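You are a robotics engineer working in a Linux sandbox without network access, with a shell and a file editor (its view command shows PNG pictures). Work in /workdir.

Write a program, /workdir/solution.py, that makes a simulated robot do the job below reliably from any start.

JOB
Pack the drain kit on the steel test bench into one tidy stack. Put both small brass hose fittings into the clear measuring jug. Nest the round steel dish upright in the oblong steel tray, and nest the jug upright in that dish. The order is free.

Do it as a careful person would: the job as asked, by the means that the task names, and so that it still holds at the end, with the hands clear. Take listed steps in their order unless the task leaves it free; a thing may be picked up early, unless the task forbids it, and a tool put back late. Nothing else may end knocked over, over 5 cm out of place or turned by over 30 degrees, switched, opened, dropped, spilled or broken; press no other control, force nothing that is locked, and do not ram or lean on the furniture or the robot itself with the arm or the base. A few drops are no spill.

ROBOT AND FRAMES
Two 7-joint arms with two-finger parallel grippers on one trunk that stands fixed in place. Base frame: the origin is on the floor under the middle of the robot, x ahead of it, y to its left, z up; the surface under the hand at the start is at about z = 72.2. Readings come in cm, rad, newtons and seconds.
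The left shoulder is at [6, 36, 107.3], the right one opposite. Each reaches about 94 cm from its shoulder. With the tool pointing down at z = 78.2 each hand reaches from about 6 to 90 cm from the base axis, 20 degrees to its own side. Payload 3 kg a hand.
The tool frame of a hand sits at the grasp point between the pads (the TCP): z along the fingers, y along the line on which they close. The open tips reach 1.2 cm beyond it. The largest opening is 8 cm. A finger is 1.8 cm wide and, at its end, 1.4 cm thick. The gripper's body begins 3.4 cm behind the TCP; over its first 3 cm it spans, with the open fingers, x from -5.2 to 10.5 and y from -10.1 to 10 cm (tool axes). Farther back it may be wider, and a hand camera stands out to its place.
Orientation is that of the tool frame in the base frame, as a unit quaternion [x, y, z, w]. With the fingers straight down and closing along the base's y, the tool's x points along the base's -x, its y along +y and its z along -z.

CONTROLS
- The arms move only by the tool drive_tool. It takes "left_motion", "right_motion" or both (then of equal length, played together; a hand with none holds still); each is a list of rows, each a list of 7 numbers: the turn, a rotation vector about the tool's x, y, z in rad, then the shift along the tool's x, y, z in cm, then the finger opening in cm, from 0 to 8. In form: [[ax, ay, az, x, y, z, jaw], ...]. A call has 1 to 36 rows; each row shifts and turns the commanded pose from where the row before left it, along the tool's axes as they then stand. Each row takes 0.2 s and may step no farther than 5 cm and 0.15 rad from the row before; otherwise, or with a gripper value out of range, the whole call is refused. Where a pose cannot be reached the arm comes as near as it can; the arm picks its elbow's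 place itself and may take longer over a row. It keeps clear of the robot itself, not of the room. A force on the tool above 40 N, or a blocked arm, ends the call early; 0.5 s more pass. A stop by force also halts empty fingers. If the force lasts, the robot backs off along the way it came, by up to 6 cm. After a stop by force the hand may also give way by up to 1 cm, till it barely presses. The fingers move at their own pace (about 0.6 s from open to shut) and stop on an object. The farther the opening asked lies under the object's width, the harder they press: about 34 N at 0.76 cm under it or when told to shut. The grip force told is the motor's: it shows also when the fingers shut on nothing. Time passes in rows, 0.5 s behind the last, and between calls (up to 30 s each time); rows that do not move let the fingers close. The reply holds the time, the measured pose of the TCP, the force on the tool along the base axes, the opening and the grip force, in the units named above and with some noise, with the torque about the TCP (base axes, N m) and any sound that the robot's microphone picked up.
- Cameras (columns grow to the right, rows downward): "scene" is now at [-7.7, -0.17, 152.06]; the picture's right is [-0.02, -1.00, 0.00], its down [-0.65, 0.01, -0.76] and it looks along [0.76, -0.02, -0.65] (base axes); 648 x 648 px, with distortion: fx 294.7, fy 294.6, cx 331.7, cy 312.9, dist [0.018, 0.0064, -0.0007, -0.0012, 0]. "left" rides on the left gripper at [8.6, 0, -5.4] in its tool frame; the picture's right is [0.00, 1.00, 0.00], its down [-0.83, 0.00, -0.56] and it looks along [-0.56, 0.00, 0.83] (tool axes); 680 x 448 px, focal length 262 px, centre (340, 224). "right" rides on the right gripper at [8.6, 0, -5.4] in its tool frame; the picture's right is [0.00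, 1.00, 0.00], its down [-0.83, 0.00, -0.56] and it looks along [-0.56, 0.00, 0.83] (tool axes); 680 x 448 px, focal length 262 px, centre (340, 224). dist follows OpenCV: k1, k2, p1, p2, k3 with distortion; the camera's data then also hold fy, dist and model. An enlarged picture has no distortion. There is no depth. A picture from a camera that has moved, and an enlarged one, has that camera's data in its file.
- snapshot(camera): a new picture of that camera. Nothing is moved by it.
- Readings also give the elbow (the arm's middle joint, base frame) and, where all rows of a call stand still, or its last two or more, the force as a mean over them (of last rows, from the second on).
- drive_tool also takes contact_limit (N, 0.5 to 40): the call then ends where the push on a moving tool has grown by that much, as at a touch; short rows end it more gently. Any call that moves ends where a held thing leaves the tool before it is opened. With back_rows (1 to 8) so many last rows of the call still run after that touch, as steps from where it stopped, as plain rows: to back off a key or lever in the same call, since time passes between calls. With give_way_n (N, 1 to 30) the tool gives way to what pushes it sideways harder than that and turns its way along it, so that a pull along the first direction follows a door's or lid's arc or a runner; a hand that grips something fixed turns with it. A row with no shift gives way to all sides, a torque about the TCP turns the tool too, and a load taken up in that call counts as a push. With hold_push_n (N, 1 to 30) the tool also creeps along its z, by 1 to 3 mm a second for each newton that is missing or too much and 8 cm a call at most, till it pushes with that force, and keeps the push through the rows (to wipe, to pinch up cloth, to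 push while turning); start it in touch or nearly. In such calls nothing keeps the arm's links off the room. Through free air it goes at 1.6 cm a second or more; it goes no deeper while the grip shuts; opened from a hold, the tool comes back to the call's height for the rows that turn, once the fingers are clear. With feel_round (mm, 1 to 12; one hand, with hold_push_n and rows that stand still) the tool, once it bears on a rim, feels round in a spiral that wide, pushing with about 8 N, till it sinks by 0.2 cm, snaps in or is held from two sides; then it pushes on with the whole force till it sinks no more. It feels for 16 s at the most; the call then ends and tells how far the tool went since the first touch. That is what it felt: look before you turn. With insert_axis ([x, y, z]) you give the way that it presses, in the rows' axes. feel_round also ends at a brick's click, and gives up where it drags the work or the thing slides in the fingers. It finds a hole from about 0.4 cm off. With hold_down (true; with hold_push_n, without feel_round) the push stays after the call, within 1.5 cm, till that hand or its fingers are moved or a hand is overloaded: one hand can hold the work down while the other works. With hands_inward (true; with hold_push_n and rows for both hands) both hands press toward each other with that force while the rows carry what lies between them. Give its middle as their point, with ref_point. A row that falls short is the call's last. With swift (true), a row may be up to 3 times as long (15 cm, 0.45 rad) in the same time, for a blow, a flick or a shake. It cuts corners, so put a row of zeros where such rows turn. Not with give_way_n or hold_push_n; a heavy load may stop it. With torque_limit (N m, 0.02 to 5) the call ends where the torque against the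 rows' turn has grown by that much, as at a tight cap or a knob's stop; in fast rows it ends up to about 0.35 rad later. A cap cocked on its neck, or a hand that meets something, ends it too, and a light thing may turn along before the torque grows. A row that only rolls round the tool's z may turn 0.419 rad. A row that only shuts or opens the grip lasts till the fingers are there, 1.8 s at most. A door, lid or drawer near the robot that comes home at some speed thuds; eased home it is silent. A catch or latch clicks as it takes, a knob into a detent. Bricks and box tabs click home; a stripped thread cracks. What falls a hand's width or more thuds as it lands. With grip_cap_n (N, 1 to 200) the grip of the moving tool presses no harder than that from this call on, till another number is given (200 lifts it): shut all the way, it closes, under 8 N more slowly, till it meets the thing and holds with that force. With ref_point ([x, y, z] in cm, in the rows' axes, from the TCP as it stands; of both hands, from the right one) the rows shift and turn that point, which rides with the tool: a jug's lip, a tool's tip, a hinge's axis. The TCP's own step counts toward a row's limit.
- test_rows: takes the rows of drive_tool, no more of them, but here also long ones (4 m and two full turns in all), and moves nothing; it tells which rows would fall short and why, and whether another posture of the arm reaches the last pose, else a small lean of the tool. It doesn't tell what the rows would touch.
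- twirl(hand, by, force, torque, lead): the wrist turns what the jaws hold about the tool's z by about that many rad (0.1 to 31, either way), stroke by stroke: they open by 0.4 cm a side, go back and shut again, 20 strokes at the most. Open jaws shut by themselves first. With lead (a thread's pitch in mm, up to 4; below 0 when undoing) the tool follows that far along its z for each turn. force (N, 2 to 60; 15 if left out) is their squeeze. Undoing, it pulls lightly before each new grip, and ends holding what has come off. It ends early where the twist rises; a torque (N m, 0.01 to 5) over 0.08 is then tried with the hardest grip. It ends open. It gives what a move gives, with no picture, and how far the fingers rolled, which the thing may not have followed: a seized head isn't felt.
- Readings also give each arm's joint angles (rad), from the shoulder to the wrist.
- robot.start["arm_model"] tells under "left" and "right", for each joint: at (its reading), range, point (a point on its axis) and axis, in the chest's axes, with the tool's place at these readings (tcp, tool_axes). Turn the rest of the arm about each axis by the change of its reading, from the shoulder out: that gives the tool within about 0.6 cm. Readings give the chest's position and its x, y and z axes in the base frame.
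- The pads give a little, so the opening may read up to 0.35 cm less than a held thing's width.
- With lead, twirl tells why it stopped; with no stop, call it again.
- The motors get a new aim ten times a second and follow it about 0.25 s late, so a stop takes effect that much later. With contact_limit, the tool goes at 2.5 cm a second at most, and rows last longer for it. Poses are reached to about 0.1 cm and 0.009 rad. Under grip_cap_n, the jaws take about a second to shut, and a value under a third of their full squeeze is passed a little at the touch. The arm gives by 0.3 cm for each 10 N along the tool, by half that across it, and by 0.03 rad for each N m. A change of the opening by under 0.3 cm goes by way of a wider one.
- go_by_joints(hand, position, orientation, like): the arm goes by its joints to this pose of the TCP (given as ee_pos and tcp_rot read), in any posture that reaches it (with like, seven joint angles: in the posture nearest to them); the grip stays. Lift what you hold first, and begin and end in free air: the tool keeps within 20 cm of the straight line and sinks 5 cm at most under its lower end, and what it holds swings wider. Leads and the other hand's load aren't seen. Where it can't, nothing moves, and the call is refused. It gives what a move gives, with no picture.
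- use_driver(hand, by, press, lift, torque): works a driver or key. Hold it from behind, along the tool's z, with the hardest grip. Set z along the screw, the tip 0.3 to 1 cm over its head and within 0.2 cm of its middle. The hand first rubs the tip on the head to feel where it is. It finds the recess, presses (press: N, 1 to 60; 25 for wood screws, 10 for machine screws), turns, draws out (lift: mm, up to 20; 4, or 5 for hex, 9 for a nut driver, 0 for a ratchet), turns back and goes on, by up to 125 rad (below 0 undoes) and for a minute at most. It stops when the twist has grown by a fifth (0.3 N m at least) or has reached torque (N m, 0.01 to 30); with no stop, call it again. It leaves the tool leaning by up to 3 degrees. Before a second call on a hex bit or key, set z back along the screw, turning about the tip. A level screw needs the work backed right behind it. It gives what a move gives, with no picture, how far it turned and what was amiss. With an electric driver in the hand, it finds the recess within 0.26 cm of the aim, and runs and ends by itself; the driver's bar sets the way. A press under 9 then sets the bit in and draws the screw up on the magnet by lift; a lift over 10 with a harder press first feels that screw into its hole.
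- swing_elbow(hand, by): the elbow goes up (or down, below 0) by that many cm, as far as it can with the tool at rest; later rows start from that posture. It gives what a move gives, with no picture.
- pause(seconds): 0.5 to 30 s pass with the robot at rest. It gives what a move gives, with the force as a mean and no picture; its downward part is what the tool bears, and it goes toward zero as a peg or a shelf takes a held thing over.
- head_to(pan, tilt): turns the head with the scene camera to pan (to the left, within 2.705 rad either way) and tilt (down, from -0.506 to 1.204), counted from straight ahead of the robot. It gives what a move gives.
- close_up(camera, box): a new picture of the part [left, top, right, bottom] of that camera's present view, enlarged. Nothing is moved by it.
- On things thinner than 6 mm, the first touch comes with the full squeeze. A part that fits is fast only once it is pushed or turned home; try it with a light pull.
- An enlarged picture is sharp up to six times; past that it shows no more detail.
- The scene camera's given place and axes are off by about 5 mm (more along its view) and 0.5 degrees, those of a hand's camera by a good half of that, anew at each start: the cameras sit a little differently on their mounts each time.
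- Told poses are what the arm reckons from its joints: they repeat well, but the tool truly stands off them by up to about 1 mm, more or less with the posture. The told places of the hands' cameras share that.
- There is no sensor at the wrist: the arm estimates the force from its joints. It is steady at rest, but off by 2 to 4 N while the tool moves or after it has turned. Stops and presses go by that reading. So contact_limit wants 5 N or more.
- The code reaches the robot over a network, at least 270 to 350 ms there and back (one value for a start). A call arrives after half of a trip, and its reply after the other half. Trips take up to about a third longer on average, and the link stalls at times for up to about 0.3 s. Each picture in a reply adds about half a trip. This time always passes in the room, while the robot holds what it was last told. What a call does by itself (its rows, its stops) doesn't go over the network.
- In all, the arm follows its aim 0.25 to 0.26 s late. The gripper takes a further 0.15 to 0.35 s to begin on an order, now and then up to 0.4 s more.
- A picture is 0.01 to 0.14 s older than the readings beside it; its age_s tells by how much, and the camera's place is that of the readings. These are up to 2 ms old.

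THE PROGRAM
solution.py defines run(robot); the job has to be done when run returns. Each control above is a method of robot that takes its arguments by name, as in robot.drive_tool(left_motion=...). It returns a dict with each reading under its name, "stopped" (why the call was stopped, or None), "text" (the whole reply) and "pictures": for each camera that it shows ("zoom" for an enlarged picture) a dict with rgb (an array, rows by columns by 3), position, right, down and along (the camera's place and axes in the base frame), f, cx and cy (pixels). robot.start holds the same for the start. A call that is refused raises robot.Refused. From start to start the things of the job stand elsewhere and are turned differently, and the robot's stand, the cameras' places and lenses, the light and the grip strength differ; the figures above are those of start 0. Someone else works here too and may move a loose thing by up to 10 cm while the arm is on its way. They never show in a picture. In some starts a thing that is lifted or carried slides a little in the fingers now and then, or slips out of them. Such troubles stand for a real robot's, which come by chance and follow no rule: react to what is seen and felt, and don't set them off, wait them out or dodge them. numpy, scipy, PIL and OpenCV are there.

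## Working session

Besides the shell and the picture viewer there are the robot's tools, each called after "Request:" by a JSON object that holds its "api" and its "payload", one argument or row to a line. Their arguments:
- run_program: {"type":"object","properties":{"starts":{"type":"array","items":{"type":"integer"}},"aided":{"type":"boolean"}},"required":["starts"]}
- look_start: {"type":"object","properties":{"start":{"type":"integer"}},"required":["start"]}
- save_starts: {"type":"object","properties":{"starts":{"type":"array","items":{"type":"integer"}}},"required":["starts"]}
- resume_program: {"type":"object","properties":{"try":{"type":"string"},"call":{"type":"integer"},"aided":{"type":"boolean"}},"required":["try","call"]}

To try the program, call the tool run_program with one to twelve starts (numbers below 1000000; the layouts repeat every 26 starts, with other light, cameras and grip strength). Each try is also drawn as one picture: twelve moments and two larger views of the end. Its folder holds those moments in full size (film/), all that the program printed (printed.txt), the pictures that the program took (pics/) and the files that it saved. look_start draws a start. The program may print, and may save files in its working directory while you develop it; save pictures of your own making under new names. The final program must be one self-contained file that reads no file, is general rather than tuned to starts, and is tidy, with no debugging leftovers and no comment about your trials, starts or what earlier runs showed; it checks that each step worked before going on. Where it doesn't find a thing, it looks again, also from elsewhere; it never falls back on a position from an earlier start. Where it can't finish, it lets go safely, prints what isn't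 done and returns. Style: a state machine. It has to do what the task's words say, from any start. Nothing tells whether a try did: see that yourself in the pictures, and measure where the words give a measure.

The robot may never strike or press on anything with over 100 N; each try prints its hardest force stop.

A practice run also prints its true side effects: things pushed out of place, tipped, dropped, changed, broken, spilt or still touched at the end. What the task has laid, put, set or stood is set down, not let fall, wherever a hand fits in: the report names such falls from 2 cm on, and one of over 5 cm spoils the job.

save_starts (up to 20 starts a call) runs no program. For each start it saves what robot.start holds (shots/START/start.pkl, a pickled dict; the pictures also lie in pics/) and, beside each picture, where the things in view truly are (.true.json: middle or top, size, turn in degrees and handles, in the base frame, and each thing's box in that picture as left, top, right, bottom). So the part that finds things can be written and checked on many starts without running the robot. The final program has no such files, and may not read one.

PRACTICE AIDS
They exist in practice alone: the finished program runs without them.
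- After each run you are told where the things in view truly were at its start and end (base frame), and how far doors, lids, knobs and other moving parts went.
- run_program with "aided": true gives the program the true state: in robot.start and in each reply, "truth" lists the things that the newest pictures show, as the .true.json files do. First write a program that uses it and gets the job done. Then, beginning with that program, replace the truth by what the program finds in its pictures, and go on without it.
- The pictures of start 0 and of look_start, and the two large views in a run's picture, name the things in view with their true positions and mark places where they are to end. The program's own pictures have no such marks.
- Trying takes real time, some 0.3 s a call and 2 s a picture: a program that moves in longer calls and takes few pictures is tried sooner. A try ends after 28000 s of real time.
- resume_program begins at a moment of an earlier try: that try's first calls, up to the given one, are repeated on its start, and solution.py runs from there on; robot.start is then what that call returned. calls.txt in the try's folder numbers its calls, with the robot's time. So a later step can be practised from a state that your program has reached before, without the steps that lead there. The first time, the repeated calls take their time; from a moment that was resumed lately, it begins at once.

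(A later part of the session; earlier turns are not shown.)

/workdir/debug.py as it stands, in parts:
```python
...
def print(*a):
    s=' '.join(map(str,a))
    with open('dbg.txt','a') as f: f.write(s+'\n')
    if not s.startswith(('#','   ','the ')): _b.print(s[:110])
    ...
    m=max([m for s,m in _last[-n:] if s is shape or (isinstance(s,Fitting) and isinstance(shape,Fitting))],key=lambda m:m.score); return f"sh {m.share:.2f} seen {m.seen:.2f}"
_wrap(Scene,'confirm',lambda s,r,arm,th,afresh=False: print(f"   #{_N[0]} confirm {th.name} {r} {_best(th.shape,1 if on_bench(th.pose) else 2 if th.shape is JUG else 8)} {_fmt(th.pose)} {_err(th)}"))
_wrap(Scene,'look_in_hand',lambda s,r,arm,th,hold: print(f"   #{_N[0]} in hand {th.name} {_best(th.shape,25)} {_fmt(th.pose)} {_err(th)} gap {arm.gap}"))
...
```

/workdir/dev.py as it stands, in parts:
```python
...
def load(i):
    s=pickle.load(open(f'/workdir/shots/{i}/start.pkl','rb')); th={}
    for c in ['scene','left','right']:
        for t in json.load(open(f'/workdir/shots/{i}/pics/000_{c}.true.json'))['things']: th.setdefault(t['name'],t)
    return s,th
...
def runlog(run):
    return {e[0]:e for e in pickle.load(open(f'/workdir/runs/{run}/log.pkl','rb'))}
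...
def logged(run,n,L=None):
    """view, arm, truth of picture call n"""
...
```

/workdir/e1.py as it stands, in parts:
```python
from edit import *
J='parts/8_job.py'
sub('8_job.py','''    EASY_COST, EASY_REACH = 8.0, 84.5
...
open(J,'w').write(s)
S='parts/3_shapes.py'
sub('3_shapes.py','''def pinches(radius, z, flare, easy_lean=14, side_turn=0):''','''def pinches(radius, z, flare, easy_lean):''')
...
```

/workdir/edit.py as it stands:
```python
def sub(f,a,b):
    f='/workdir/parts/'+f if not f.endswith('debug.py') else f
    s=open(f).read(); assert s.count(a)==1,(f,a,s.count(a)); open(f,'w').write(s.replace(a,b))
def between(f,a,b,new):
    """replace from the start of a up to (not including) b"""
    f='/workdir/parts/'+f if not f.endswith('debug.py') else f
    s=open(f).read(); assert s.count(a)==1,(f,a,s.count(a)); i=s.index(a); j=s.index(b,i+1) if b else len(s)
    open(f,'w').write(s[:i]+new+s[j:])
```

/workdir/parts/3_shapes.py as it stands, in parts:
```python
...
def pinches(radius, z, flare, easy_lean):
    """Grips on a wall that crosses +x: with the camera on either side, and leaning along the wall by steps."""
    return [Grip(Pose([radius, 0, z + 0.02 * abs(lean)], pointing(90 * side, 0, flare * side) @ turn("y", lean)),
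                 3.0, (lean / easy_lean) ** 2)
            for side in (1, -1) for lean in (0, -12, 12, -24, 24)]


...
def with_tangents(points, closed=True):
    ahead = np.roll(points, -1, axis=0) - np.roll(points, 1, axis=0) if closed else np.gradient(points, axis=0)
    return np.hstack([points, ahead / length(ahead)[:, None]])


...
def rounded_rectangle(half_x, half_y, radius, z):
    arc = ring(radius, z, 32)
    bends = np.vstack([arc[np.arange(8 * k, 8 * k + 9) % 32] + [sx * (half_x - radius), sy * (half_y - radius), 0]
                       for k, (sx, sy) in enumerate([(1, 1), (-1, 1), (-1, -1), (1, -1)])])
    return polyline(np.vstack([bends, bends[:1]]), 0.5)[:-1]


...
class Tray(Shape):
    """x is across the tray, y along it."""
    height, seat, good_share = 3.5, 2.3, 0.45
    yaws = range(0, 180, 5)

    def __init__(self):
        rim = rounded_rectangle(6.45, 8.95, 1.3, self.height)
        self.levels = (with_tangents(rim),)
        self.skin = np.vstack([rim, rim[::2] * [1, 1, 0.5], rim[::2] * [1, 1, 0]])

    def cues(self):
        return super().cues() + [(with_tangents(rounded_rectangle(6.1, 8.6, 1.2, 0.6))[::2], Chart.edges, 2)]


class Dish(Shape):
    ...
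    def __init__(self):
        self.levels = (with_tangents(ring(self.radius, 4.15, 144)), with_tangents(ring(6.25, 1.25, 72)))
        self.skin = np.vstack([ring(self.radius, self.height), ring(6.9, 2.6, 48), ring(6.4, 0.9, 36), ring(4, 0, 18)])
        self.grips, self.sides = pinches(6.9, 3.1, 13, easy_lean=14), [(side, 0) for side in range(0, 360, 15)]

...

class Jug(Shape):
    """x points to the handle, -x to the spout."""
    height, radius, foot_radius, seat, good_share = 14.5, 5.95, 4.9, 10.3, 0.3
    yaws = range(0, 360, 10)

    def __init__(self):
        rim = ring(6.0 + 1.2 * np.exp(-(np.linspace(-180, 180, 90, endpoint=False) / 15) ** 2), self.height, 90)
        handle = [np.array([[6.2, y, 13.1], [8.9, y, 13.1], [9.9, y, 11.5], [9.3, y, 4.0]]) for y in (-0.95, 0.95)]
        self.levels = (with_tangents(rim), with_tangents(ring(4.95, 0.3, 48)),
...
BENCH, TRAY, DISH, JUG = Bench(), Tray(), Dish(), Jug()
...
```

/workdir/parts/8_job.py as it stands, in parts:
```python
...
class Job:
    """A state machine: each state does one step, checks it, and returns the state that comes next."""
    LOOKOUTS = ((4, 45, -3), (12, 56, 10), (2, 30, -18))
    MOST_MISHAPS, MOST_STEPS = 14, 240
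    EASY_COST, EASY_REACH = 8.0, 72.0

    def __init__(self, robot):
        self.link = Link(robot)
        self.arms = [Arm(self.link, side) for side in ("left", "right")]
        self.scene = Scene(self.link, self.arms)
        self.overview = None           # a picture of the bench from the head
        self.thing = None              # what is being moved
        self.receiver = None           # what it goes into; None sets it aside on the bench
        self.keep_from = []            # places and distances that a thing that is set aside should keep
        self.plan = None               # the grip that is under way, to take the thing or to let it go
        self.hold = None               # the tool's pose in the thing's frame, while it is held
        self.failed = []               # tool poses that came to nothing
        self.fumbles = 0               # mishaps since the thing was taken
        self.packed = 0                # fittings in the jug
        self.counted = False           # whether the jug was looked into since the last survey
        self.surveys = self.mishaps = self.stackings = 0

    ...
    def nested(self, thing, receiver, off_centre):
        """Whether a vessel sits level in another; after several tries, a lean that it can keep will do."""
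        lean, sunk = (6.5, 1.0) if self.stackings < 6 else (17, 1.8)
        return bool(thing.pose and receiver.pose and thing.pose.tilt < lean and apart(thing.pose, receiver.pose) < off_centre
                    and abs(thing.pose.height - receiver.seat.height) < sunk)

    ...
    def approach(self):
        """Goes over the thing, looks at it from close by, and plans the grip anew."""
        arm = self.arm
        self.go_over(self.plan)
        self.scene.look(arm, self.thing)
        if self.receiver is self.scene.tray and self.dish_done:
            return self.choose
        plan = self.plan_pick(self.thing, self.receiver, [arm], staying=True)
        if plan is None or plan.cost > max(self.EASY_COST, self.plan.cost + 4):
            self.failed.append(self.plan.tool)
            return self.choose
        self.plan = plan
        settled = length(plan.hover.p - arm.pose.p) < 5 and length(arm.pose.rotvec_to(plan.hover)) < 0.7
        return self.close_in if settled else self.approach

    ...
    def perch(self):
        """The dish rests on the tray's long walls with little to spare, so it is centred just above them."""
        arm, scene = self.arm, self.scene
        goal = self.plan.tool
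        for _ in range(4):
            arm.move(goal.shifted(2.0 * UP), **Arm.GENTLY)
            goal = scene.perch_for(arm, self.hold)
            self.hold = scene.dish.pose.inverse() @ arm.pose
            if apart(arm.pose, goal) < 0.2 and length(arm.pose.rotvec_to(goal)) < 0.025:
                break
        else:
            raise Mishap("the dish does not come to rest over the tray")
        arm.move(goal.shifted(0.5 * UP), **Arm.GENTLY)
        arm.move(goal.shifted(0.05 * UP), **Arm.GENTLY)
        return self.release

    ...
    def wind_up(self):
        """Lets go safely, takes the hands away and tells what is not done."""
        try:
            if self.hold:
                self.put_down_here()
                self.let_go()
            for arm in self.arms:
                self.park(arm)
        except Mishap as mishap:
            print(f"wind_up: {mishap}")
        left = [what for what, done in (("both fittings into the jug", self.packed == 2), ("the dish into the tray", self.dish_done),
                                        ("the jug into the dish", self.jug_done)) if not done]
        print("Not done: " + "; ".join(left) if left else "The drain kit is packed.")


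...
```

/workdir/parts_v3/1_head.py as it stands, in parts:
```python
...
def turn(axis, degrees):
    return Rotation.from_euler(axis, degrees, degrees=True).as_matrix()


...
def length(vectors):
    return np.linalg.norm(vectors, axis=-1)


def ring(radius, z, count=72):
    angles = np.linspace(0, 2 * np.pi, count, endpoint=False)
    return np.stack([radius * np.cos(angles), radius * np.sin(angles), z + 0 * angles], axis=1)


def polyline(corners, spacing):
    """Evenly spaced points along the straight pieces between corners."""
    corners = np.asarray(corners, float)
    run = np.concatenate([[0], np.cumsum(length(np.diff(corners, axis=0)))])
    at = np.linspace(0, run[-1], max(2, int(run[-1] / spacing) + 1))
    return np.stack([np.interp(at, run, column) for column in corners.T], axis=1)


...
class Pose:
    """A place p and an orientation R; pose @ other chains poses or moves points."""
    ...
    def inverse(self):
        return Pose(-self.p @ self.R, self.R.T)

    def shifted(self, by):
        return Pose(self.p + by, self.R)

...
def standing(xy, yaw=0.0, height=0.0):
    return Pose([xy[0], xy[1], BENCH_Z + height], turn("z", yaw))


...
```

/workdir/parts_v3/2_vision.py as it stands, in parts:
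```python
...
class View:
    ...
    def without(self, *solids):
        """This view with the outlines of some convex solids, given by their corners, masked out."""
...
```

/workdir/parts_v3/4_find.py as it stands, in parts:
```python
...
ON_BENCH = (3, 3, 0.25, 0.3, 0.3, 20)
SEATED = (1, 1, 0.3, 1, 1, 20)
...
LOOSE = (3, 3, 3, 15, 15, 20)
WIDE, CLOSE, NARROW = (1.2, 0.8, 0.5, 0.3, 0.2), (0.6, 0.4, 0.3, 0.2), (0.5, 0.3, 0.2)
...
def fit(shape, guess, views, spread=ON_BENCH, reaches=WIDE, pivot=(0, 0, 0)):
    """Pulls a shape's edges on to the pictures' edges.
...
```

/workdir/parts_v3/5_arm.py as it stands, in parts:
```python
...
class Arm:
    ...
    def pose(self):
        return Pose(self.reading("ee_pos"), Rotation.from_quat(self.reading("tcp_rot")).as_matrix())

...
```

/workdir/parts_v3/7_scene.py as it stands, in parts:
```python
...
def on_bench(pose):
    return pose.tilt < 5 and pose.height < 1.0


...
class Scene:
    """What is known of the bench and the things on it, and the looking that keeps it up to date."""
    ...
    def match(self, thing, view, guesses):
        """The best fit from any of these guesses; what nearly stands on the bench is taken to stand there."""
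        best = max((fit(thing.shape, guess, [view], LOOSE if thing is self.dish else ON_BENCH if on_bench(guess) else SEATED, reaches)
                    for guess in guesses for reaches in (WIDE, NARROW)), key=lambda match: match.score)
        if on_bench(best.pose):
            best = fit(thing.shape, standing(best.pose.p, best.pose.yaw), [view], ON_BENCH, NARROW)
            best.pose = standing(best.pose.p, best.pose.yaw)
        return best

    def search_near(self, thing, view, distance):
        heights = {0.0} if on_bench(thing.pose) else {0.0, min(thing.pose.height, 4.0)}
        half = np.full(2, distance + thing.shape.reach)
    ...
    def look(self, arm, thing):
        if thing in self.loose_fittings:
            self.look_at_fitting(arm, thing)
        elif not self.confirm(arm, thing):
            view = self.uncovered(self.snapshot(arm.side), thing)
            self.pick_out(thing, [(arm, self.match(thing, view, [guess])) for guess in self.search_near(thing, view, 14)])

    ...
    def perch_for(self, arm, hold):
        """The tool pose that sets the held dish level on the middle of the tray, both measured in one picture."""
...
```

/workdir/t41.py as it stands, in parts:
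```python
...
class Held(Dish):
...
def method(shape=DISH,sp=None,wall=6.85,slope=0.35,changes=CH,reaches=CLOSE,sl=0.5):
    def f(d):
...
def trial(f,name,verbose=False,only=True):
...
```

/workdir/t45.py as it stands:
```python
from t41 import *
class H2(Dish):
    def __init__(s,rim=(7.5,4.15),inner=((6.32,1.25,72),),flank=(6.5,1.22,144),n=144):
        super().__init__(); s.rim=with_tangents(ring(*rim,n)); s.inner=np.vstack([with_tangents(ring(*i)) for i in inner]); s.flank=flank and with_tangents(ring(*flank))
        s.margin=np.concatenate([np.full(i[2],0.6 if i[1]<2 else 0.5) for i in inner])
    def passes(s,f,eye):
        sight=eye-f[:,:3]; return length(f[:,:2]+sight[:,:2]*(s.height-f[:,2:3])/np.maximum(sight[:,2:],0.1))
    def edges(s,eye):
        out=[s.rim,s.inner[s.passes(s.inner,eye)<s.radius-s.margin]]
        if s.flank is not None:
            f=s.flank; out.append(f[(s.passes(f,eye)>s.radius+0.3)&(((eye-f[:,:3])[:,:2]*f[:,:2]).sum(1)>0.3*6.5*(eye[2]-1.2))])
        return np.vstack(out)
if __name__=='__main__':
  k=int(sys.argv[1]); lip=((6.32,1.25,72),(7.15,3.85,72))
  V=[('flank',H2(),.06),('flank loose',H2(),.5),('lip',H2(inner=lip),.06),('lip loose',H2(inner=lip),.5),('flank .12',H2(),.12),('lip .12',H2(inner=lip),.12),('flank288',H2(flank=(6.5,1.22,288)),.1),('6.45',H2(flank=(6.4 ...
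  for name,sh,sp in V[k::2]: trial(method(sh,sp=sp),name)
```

```bash
cd /workdir && cat > t47.py <<'EOF'
from t45 import *
sh=H2(flank=(6.5,1.22,216)); f=method(sh)
P=[d for d in D if d['tray']]; M=[f(d) for d in P]
class T2(Tray):
    def __init__(s,hx,hy,r,z,sp=0.5):
        super().__init__(); rim=rounded_rectangle(hx,hy,r,z); rim=polyline(np.vstack([rim,rim[:1]]),sp)[:-1]; s.levels=(with_tangents(rim),)
def go(name,T,spread=ON_BENCH,reaches=CLOSE):
    E=[]
    for d,m in zip(P,M):
        t=d['th']['steel parts dish']; e=m.pose@[0,0,2.1]-t['centre']
        tr=fit(T,d['tray'],[d['view'].without(m.pose@DISH.skin)],spread,reaches); tt=d['th']['drip tray']; R=turn('z',tr.pose.yaw)
        cam=tr.pose.inverse()@(d['tool']@Arm.CAMERA); s=np.array([*np.sign(cam[:2]),1])
        E.append([*((e-(tr.pose.p-tt['top']+[0,0,.4]))@R*s),tr.share])
    E=np.array(E); print(f"{name:28s}",E.mean(0),E.std(0),np.abs(E).max(0)[:3])
for a in [(6.45,8.95,1.3,3.5),(6.5,9.0,1.3,3.5),(6.5,8.95,1.3,3.5),(6.5,9.0,1.4,3.5),(6.5,9.0,1.2,3.5),(6.55,9.0,1.3,3.5),(6.5,9,1.3,3.45),(6.5,9,1.3,3.4),(6.5,9,1.3,3.5,.25)]: go(str(a),T2(*a))
go('z.1',T2(6.5,9,1.3,3.5),(3,3,.1,.3,.3,20)); go('z.5',T2(6.5,9,1.3,3.5),(3,3,.5,.3,.3,20)); go('tilt',T2(6.5,9,1.3,3.5),(3,3,.25,.6,.6,20))
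EOF
python t47.py
```

```text
(6.45, 8.95, 1.3, 3.5)       [-0.06  0.    0.09  0.74] [0.06 0.06 0.05 0.09] [0.21 0.15 0.19]
(6.5, 9.0, 1.3, 3.5)         [-0.01  0.06  0.14  0.75] [0.07 0.06 0.06 0.08] [0.15 0.22 0.24]
(6.5, 8.95, 1.3, 3.5)        [-0.02  0.01  0.13  0.74] [0.07 0.06 0.06 0.09] [0.17 0.17 0.24]
(6.5, 9.0, 1.4, 3.5)         [-0.02  0.05  0.13  0.76] [0.07 0.06 0.05 0.09] [0.16 0.21 0.23]
(6.5, 9.0, 1.2, 3.5)         [-0.01  0.06  0.14  0.72] [0.07 0.06 0.06 0.09] [0.17 0.22 0.24]
(6.55, 9.0, 1.3, 3.5)        [0.03 0.07 0.18 0.74] [0.07 0.07 0.07 0.08] [0.2  0.24 0.29]
(6.5, 9, 1.3, 3.45)          [-0.02  0.06  0.1   0.75] [0.07 0.06 0.05 0.09] [0.16 0.22 0.2 ]
(6.5, 9, 1.3, 3.4)           [-0.02  0.06  0.06  0.74] [0.07 0.06 0.05 0.09] [0.16 0.22 0.17]
(6.5, 9, 1.3, 3.5, 0.25)     [-0.02  0.06  0.14  0.75] [0.07 0.06 0.06 0.08] [0.16 0.22 0.26]
z.1                          [-0.01  0.05  0.05  0.69] [0.07 0.06 0.08 0.08] [0.15 0.21 0.2 ]
z.5                          [-0.01  0.06  0.16  0.75] [0.07 0.06 0.06 0.09] [0.16 0.22 0.29]
tilt                         [-0.02  0.06  0.13  0.75] [0.07 0.06 0.06 0.08] [0.16 0.22 0.23]
```

```bash
cd /workdir && cat > e2.py <<'EOF'
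from edit import *
between('3_shapes.py','''        self.levels = (with_tangents(ring(self.radius, 4.15, 144))''','class Jug(Shape)','''        self.levels = (with_tangents(ring(self.radius, 4.15, 144)), with_tangents(ring(6.32, 1.25, 72)))
        self.flank = with_tangents(ring(6.5, 1.22, 216))
        self.skin = np.vstack([ring(self.radius, self.height), ring(6.9, 2.6, 48), ring(6.4, 0.9, 36), ring(4, 0, 18)])
        self.grips, self.sides = pinches(6.9, 3.1, 13, easy_lean=14), [(side, 0) for side in range(0, 360, 15)]

    def past_rim(self, edges, eye):
        """How far outside the rim the lines of sight to these edges pass."""
        sight = eye - edges[:, :3]
        return length(edges[:, :2] + sight[:, :2] * (self.height - edges[:, 2:3]) / np.maximum(sight[:, 2:], 0.1)) - self.radius

    def edges(self, eye):
        (rim, floor), flank = self.levels, self.flank
        facing = (eye - flank[:, :3]) * flank[:, :3] @ [1, 1, 0] > 2 * (eye[2] - flank[:, 2])
        return np.vstack([rim, floor[self.past_rim(floor, eye) < -0.6], flank[facing & (self.past_rim(flank, eye) > 0.3)]])


''')
sub('3_shapes.py','rounded_rectangle(6.45, 8.95, 1.3, self.height)','rounded_rectangle(6.5, 8.97, 1.4, self.height)')
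sub('3_shapes.py','height, seat, good_share = 3.5, 2.3, 0.45','height, seat, good_share = 3.44, 2.3, 0.45')
J='8_job.py'
sub(J,'''    EASY_COST, EASY_REACH = 8.0, 72.0
''','''    EASY_COST, EASY_REACH = 8.0, 72.0
    LEVEL = 6.5
''')
sub(J,'''        self.fumbles = 0 ''','''        self.trim = np.zeros(3)        # how far off the tray's middle, as it is seen, the dish is set down
        self.fumbles = 0 ''')
sub(J,'lean, sunk = (6.5, 1.0)','lean, sunk = (self.LEVEL, 1.0)')
sub(J,'goal = scene.perch_for(arm, self.hold)','goal = scene.perch_for(arm, self.hold).shifted(self.trim)')
sub(J,'''        scene.look(arm, self.thing)
        return self.survey if self.fumbles''','''        scene.look(arm, self.thing)
        if self.receiver is scene.tray and not self.dish_done:
            across = scene.tray.pose.R[:, 0]
            self.trim -= 0.15 * np.sign((scene.dish.pose.p - scene.tray.pose.p) @ across) * across
        return self.survey if self.fumbles''')
sub(J,'''        print("Not done: "''','''        left += [f"the {thing.name} upright" for thing in self.scene.vessels if thing.pose and thing.pose.tilt > self.LEVEL]
        print("Not done: "''')
EOF
python e2.py && ./build.sh && cat > t48.py <<'EOF'
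from t41 import *
trial(method(DISH),'new')
# all other dish and tray looks
import os
E={'Dish':[],'Tray':[]}
for run in sorted(os.listdir('runs')):
    if run<'028': continue
    L=runlog(run); F=pickle.load(open(f'runs/{run}/fits.pkl','rb'))
    for n in sorted(L):
        if L[n][1]!='close_up': continue
        for name,shape,key in(('Dish',DISH,'steel parts dish'),('Tray',TRAY,'drip tray')):
            fs=[f for f in F if f[0]==n and f[1]==name and len(f[4])<3]
            if not fs: continue
            v,arm,th=logged(run,n,L)
            if key not in th: continue
            f=max(fs,key=lambda f:f[8]); t=th[key]; g=Pose(f[2],f[3])
            if name=='Tray' and 'steel parts dish' in th: v=v.without(Pose(np.array(th['steel parts dish']['centre'])-[0,0,2.1])@DISH.skin)
            m=Scene(None,None); thing=m.dish if name=='Dish' else m.tray; m=m.match(thing,v,[g])
            e=(m.pose@[0,0,2.1]-t['centre']) if name=='Dish' else m.pose.p-t['top']+[0,0,.4]
            o=Pose(f[6],f[7]); eo=(o@[0,0,2.1]-t['centre']) if name=='Dish' else o.p-t['top']+[0,0,.4]
            E[name].append([length(e[:2]),length(eo[:2]),abs(m.pose.tilt-t.get('tilt',0)),abs(o.tilt-t.get('tilt',0)),m.share,f[8]])
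            if E[name][-1][0]>0.5 or E[name][-1][2]>3 or m.share<0.45: print(run,n,name,np.array(E[name][-1]))
for k,e in E.items(): e=np.array(e); print(k,len(e),e.mean(0),e.max(0),e.min(0)[4:])
EOF
python t48.py
```

```text
1706 solution.py
new                    mean [-0.02  0.03  0.07 -0.06  0.73] sd [0.07 0.06 0.05 0.42 0.08] max [0.16 0.18 0.18 0.81] n>.15 1 24s
028_start10 7 Tray [0.82 0.82 0.   0.12 0.   0.71]
028_start11 7 Tray [0.15 0.15 0.   0.1  0.   0.57]
028_start11 67 Tray [0.24 0.04 0.   0.06 0.   0.7 ]
028_start2 7 Tray [0.61 0.49 0.   0.08 0.   0.75]
028_start2 123 Tray [42.63 42.64  0.    0.    0.    0.8 ]
028_start2 151 Dish [2.24 0.69 2.91 1.   0.37 0.76]
028_start2 193 Dish [2.13 0.72 2.92 0.96 0.36 0.74]
028_start2 235 Dish [2.09 0.7  3.01 0.95 0.36 0.74]
028_start23 7 Tray [0.4  0.4  0.   0.07 0.   0.69]
028_start23 118 Dish [0.18 0.48 1.5  0.5  0.4  0.74]
028_start24 7 Tray [0.38 0.28 0.   0.07 0.   0.78]
028_start24 39 Tray [40.44 40.44  0.    0.    0.    0.8 ]
028_start24 54 Tray [0.08 0.25 0.   0.06 0.   0.75]
028_start24 69 Tray [0.16 0.19 0.   0.09 0.   0.75]
028_start24 84 Tray [40.33 40.63  0.    0.01  0.    0.8 ]
028_start24 99 Tray [0.4  0.26 0.   0.04 0.   0.71]
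028_start24 114 Tray [0.19 0.16 0.   0.12 0.   0.75]
028_start24 176 Tray [30.32 29.91  0.    0.08  0.44  0.42]
028_start24 177 Tray [1.86 2.38 0.   0.01 0.47 0.47]
028_start24 205 Dish [3.82 3.65 9.04 8.98 0.26 0.29]
028_start24 253 Tray [40.49 40.81  0.    0.01  0.    0.83]
028_start3 7 Tray [0.84 0.86 0.   0.04 0.   0.75]
028_start3 65 Dish [0.11 0.59 2.82 1.18 0.4  0.66]
028_start3 103 Dish [0.61 0.04 5.08 0.32 0.39 0.63]
028_start3 123 Dish [0.2  0.04 1.31 0.13 0.38 0.68]
028_start5 7 Tray [0.86 0.86 0.   0.05 0.   0.72]
028_start5 103 Dish [0.39 0.97 3.83 0.38 0.36 0.74]
028_start6 7 Tray [0.72 0.72 0.   0.15 0.   0.57]
028_start6 30 Tray [0.77 0.57 0.   0.13 0.   0.73]
028_start6 71 Tray [4.65 5.06 0.   0.04 0.   0.67]
028_start8 7 Tray [0.31 0.31 0.   0.01 0.   0.84]
028_start8 65 Dish [ 1.73  0.25 10.45  0.47  0.24  0.78]
028_start9 7 Tray [0.59 0.59 0.   0.05 0.   0.78]
028_start9 8 Tray [0.64 0.6  0.   0.32 0.68 0.75]
029_start2 7 Tray [0.26 0.26 0.   0.04 0.   0.78]
029_start24 7 Tray [0.05 0.09 0.   0.07 0.   0.79]
029_start24 195 Dish [0.49 0.5  6.28 5.84 0.37 0.41]
030_start12 7 Tray [0.23 0.34 0.   0.05 0.   0.81]
030_start12 8 Tray [0.51 0.36 0.   0.25 0.75 0.74]
030_start12 83 Dish [0.5  0.49 0.38 0.31 0.66 0.68]
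030_start13 7 Tray [0.53 0.32 0.   0.09 0.   0.52]
030_start13 76 Dish [0.75 0.12 2.37 0.05 0.34 0.49]
030_start13 100 Dish [0.1  0.12 0.41 0.23 0.38 0.49]
030_start13 120 Dish [0.03 0.09 0.24 0.13 0.37 0.47]
030_start13 144 Dish [0.09 0.14 0.12 0.28 0.39 0.48]
030_start13 164 Dish [0.12 0.15 0.08 0.08 0.37 0.49]
030_start14 7 Tray [0.18 0.37 0.   0.07 0.   0.65]
030_start15 98 Dish [0.4  0.35 4.77 0.68 0.39 0.54]
030_start17 7 Tray [0.19 0.19 0.   0.11 0.   0.67]
030_start17 8 Tray [0.86 0.57 0.   0.36 0.7  0.78]
030_start18 7 Tray [0.59 0.3  0.   0.06 0.   0.6 ]
030_start18 55 Dish [ 8.25  8.3  11.74 11.62  0.2   0.26]
030_start19 7 Tray [0.4  0.18 0.   0.12 0.   0.69]
030_start21 7 Tray [0.81 0.4  0.   0.1  0.   0.66]
030_start21 8 Tray [0.56 0.42 0.   0.12 0.61 0.62]
030_start25 7 Tray [0.14 0.14 0.   0.03 0.   0.76]
Dish 204 [0.26 0.33 0.54 0.55 0.75 0.7 ] [ 8.25  8.3  11.74 11.62  0.94  0.91] [0.2  0.26]
Tray 137 [1.74 1.8  0.   0.08 0.6  0.74] [42.63 42.64  0.    0.43  0.92  0.92] [0.   0.41]
```

```bash
cd /workdir && cat > t49.py <<'EOF'
from t45 import *
import os
class Low(Dish):
    def edges(s,eye):
        e=super().edges(eye)
        return e if eye[2]<11.5 else H0.edges(eye)
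H0=H2(flank=None)
shapes={'none':H0,'all':DISH,'low':Low()}
E={k:[] for k in shapes}
for run in sorted(os.listdir('runs')):
    if run<'028': continue
    L=runlog(run); F=pickle.load(open(f'runs/{run}/fits.pkl','rb'))
    for n in sorted(L):
        fs=[f for f in F if f[0]==n and f[1]=='Dish' and len(f[4])==2 and f[4][1]==WIDE]
        if L[n][1]!='close_up' or not fs or len(fs)>8: continue
        v,arm,th=logged(run,n,L)
        if 'steel parts dish' not in th: continue
        t=th['steel parts dish']; row=[]
        for k,sh in shapes.items():
            s=Scene(None,None); s.dish.shape=sh; m=s.match(s.dish,v,[Pose(f[2],f[3]) for f in fs])
            E[k].append([length((m.pose@[0,0,2.1]-t['centre'])[:2]),abs(m.pose.tilt-t['tilt']),m.share]); row+=E[k][-1]
        if max(row[0::3])>0.6 or max(row[1::3])>3 or min(row[2::3])<0.42: print(run,n,np.array(row),round((m.pose.inverse()@v.eye)[2]))
for k,e in E.items(): e=np.array(e); print(k,len(e),np.median(e,0),e.mean(0))
EOF
python t49.py
```

```text
028_start24 205 [3.82 9.04 0.26 3.82 9.04 0.26 3.82 9.04 0.26] 28
028_start3 65 [0.11 2.81 0.42 0.12 2.67 0.41 0.11 2.81 0.42] 25
029_start24 195 [0.49 6.23 0.38 0.49 6.23 0.38 0.49 6.23 0.38] 21
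030_start13 76 [0.13 0.56 0.45 0.75 2.37 0.34 0.13 0.56 0.45] 20
030_start13 100 [0.12 0.07 0.46 0.1  0.41 0.38 0.12 0.07 0.46] 21
030_start13 120 [0.09 0.64 0.48 0.03 0.24 0.37 0.09 0.64 0.48] 21
030_start13 144 [0.14 0.41 0.47 0.09 0.12 0.39 0.14 0.41 0.47] 21
030_start13 164 [0.15 0.37 0.47 0.12 0.08 0.37 0.15 0.37 0.47] 21
030_start18 55 [ 8.27 11.37  0.26  8.25 11.74  0.2   8.21 12.47  0.21] 9
none 186 [0.15 0.07 0.79] [0.22 0.36 0.77]
all 186 [0.15 0.08 0.79] [0.23 0.37 0.76]
low 186 [0.15 0.07 0.79] [0.22 0.37 0.77]
```

```bash
cd /workdir && cat > e3.py <<'EOF'
from edit import *
sub('3_shapes.py','''        (rim, floor), flank = self.levels, self.flank
        facing = (eye - flank[:, :3]) * flank[:, :3] @ [1, 1, 0] > 2 * (eye[2] - flank[:, 2])
        return np.vstack([rim, floor[self.past_rim(floor, eye) < -0.6], flank[facing & (self.past_rim(flank, eye) > 0.3)]])
''','''        """From as low down as the camera of the hand that holds the dish, the foot of the near wall shows too."""
        (rim, floor), flank = self.levels, self.flank
        facing = (eye[2] < 11.5) & ((eye - flank[:, :3]) * flank[:, :3] @ [1, 1, 0] > 2 * (eye[2] - flank[:, 2]))
        return np.vstack([rim, floor[self.past_rim(floor, eye) < -0.6], flank[facing & (self.past_rim(flank, eye) > 0.3)]])
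''')
EOF
python e3.py; cat > t49.py <<'EOF'
from dev import *
import os
def match(s,thing,view,guesses,bonus):
    c=[(fit(DISH,g,[view],sp,r),b) for g in guesses for r in (WIDE,NARROW) for sp,b in ((LOOSE,0),(ON_BENCH if on_bench(g) else SEATED,bonus))]
    best=max(c,key=lambda e:e[0].score+e[1])[0]
    if on_bench(best.pose):
        best = fit(thing.shape, standing(best.pose.p, best.pose.yaw), [view], ON_BENCH, NARROW); best.pose = standing(best.pose.p, best.pose.yaw)
    return best
E={k:[] for k in (-9,0.05,0.1)}
for run in sorted(os.listdir('runs')):
    if run<'028': continue
    L=runlog(run); F=pickle.load(open(f'runs/{run}/fits.pkl','rb'))
    for n in sorted(L):
        fs=[f for f in F if f[0]==n and f[1]=='Dish' and len(f[4])==2 and f[4][1]==WIDE]
        if L[n][1]!='close_up' or len(fs)<2 or len(fs)>8: continue
        v,arm,th=logged(run,n,L)
        if 'steel parts dish' not in th: continue
        t=th['steel parts dish']; row=[]
        for k in E:
            s=Scene(None,None); m=match(s,s.dish,v,[Pose(f[2],f[3]) for f in fs],k)
            E[k].append([length((m.pose@[0,0,2.1]-t['centre'])[:2]),abs(m.pose.tilt-t['tilt']),m.share]); row+=E[k][-1]
        if max(row[0::3])>0.45 or max(row[1::3])>1.8 or min(row[2::3])<0.42: print(run,n,np.array(row),round((m.pose.inverse()@v.eye)[2]),t['tilt'])
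for k,e in E.items(): e=np.array(e); print(k,len(e),np.median(e,0),e.mean(0))
EOF
python t49.py; grep -n -B3 -A14 "MOVED steel" runs/030_start18/dbg.txt | cut -c1-170 | head -40;  grep -n -B4 -A16 "left the tool" runs/030_start22/dbg.txt | cut -c1-170
```

```text
028_start24 205 [3.82 9.04 0.26 2.37 0.29 0.25 2.37 0.29 0.25] 29 14
028_start3 65 [0.11 2.81 0.42 0.15 0.62 0.72 0.15 0.62 0.72] 25 14
029_start24 195 [0.49 6.23 0.38 0.11 0.69 0.64 0.11 0.69 0.64] 20 0
030_start12 83 [0.49 0.37 0.69 0.48 0.21 0.67 0.48 0.21 0.67] 21 1
-9 134 [0.14 0.27 0.78] [0.19 0.42 0.77]
0.05 134 [0.14 0.26 0.78] [0.18 0.28 0.77]
0.1 134 [0.14 0.26 0.78] [0.18 0.28 0.77]
35-#48 t109 approach left cost 0.3 [70.05 17.3  75.3 ] lean 13 yaw 60 jaw 3.0 j5 -0.0
36-   #53 confirm dish True sh 0.72 seen 1.01 [64.14 20.68 72.2 ] y-0 t0.0 err [-0.06 -0.12  0.  ] truetilt 0
37-#53 t122 close_in gap 2.96 F [ 1.9 -1.7  1. ] at [72.71 15.71 88.95]
38:   #54 MOVED steel parts dish [64.2, 20.8, 74.3] -> [58.6, 26.7, 74.3] tilt 0
39-   #55 confirm dish False sh 0.16 seen 0.92 [64.14 20.68 72.2 ] y-0 t0.0 err [ 5.54 -6.02  0.  ] truetilt 0
40-   #57 confirm dish True sh 0.76 seen 0.80 [58.58 26.71 72.2 ] y0 t0.0 err [-0.02  0.01  0.  ] truetilt 0
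41-#58 t136 approach left cost 0.3 [70.12 17.23 75.3 ] lean 13 yaw 60 jaw 3.0 j5 -0.0
42-   #61 confirm dish True sh 0.78 seen 1.00 [58.53 26.56 72.2 ] y0 t0.0 err [-0.07 -0.14  0.  ] truetilt 0
43-#61 t138 approach left cost 0.3 [64.52 23.13 75.3 ] lean 13 yaw 60 jaw 3.0 j5 -0.1
44-   #64 confirm dish True sh 0.73 seen 1.00 [58.58 26.56 72.2 ] y0 t0.0 err [-0.02 -0.14  0.  ] truetilt 0
45-#64 t142 close_in gap 2.96 F [ 1.4 -0.5  0.2] at [67.22 21.59 88.96]
46-   #66 confirm dish True sh 0.68 seen 0.90 [58.59 26.61 72.2 ] y1 t0.0 err [-0.01 -0.09  0.  ] truetilt 0
47-#66 t149 grasp left cost 0.3 [64.58 23.19 75.3 ] lean 13 yaw 60 jaw 3.0 j5 -0.1
48-#68 t154 lift gap 0.41 F [-0.1  4.5  4.6] at [64.62 23.31 75.51]
49-   #70 in hand dish sh 0.82 seen 0.57 [58.71 25.72 75.49] y5 t6.8 err [-0.02 -0.17  0.08] truetilt 7 gap 0.26
50-#70 t156 carry left cost 0.4 [81.73 20.49 77.54] lean 20 yaw -44 jaw 1.6 j5 -0.3
51-   #73 in hand dish sh 0.78 seen 0.56 [85.97 25.77 77.59] y-101 t0.7 err [-0.02  0.1   0.19] truetilt 1 gap 0.26
52-   #74 confirm tray True sh 0.75 seen 0.40 [85.75 25.77 72.2 ] y116 t0.0 err [0.05 0.17 0.  ] truetilt 0 dyaw -179.9
32-#48 t101 close_in gap 5.2 F [-0.4 -0.3  0.9] at [ 66.78 -28.2   87.9 ]
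33-   #51 fitting N sh 0.58 seen 1.00 [ 69.1  -29.22] nipple err [-0.   -0.12] dyaw -1 tilt 0
34-#51 t111 grasp right cost 0.8 [ 69.1  -29.22  74.  ] lean 0 yaw -67 jaw 5.2 j5 0.0
35-#53 t116 lift gap 2.99 F [-0.7 -0.6  0.7] at [ 69.08 -29.18  73.97]
36:lift: the right arm stopped: stopped in row 8 (right hand): the held thing left the tool; the commanded pose is now the measured one
37-#54 t119 recover gap 0.0 F [-1.3  0.4  0.2] at [ 69.11 -29.23  80.06]
38-#56 t122 survey 
39-   #62 bench sh 0.70 seen 1.05 [ 56.14 -29.5   72.2 ] y0 t0.0
40-   #63 confirm dish True sh 0.79 seen 1.00 [82.02 37.65 72.2 ] y-0 t0.0 err [ 0.02 -0.25  0.  ] truetilt 0
41-   #64 confirm tray True sh 0.88 seen 1.00 [80.03 19.71 72.2 ] y90 t0.0 err [0.03 0.01 0.  ] truetilt 0 dyaw 180.0
42-   #65 confirm jug True sh 0.58 seen 0.90 [64.22 -1.76 72.2 ] y98 t0.0 err [-0.08  0.04  0.  ] truetilt 0 dyaw 2.4
43-   fittings [(array([ 68.82, -28.52]), 'nipple err [ 0.02 -0.02] dyaw -19 tilt 0')] doubtful 1 clutter 614
44-#65 t134 choose 
45-the right hand takes the fitting to the jug
46-#65 t134 approach right cost 0.8 [ 68.82 -28.52  74.09] lean 10 yaw -30 jaw 5.2 j5 -0.2
47-   #71 fitting N sh 0.53 seen 1.00 [ 68.84 -28.57] nipple err [ 0.04 -0.07] dyaw -0 tilt 0
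48-#71 t154 close_in gap 5.25 F [ 1.3 -0.9  1.4] at [ 66.76 -27.28  87.78]
49-   #74 fitting N sh 0.62 seen 1.00 [ 68.9  -28.55] nipple err [ 0.1  -0.05] dyaw -1 tilt 0
50-#74 t162 grasp right cost 0.4 [ 68.9  -28.55  74.09] lean 10 yaw -11 jaw 5.2 j5 -0.1
51-#76 t168 lift gap 2.99 F [-0.3  1.9  0.3] at [ 68.87 -28.5   74.06]
52-#77 t170 carry right cost 0.0 [64.22 -1.76 84.3 ] lean 0 yaw 79 jaw 4.6 j5 0.0
```

```bash
cd /workdir && cat > e4.py <<'EOF'
from edit import *
between('7_scene.py','''        """The best fit from any of these guesses;''','''        if on_bench(best.pose):''','''        """The best fit from any of these guesses; what nearly stands on the bench is taken to stand there.

        The dish may also lie at any slant, if that fits clearly better.
        """
        tries = [(guess, ON_BENCH if on_bench(guess) else SEATED, 0.0) for guess in guesses]
        tries += [(guess, LOOSE, 0.05) for guess in guesses if thing is self.dish]
        best = max(((fit(thing.shape, guess, [view], spread, reaches), handicap)
                    for guess, spread, handicap in tries for reaches in (WIDE, NARROW)),
                   key=lambda entry: entry[0].score - entry[1])[0]
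''')
sub('debug.py','2 if th.shape is JUG else 8','2 if th.shape is JUG else 16')
EOF
python e4.py && ./build.sh
```

```text
1713 solution.py
```

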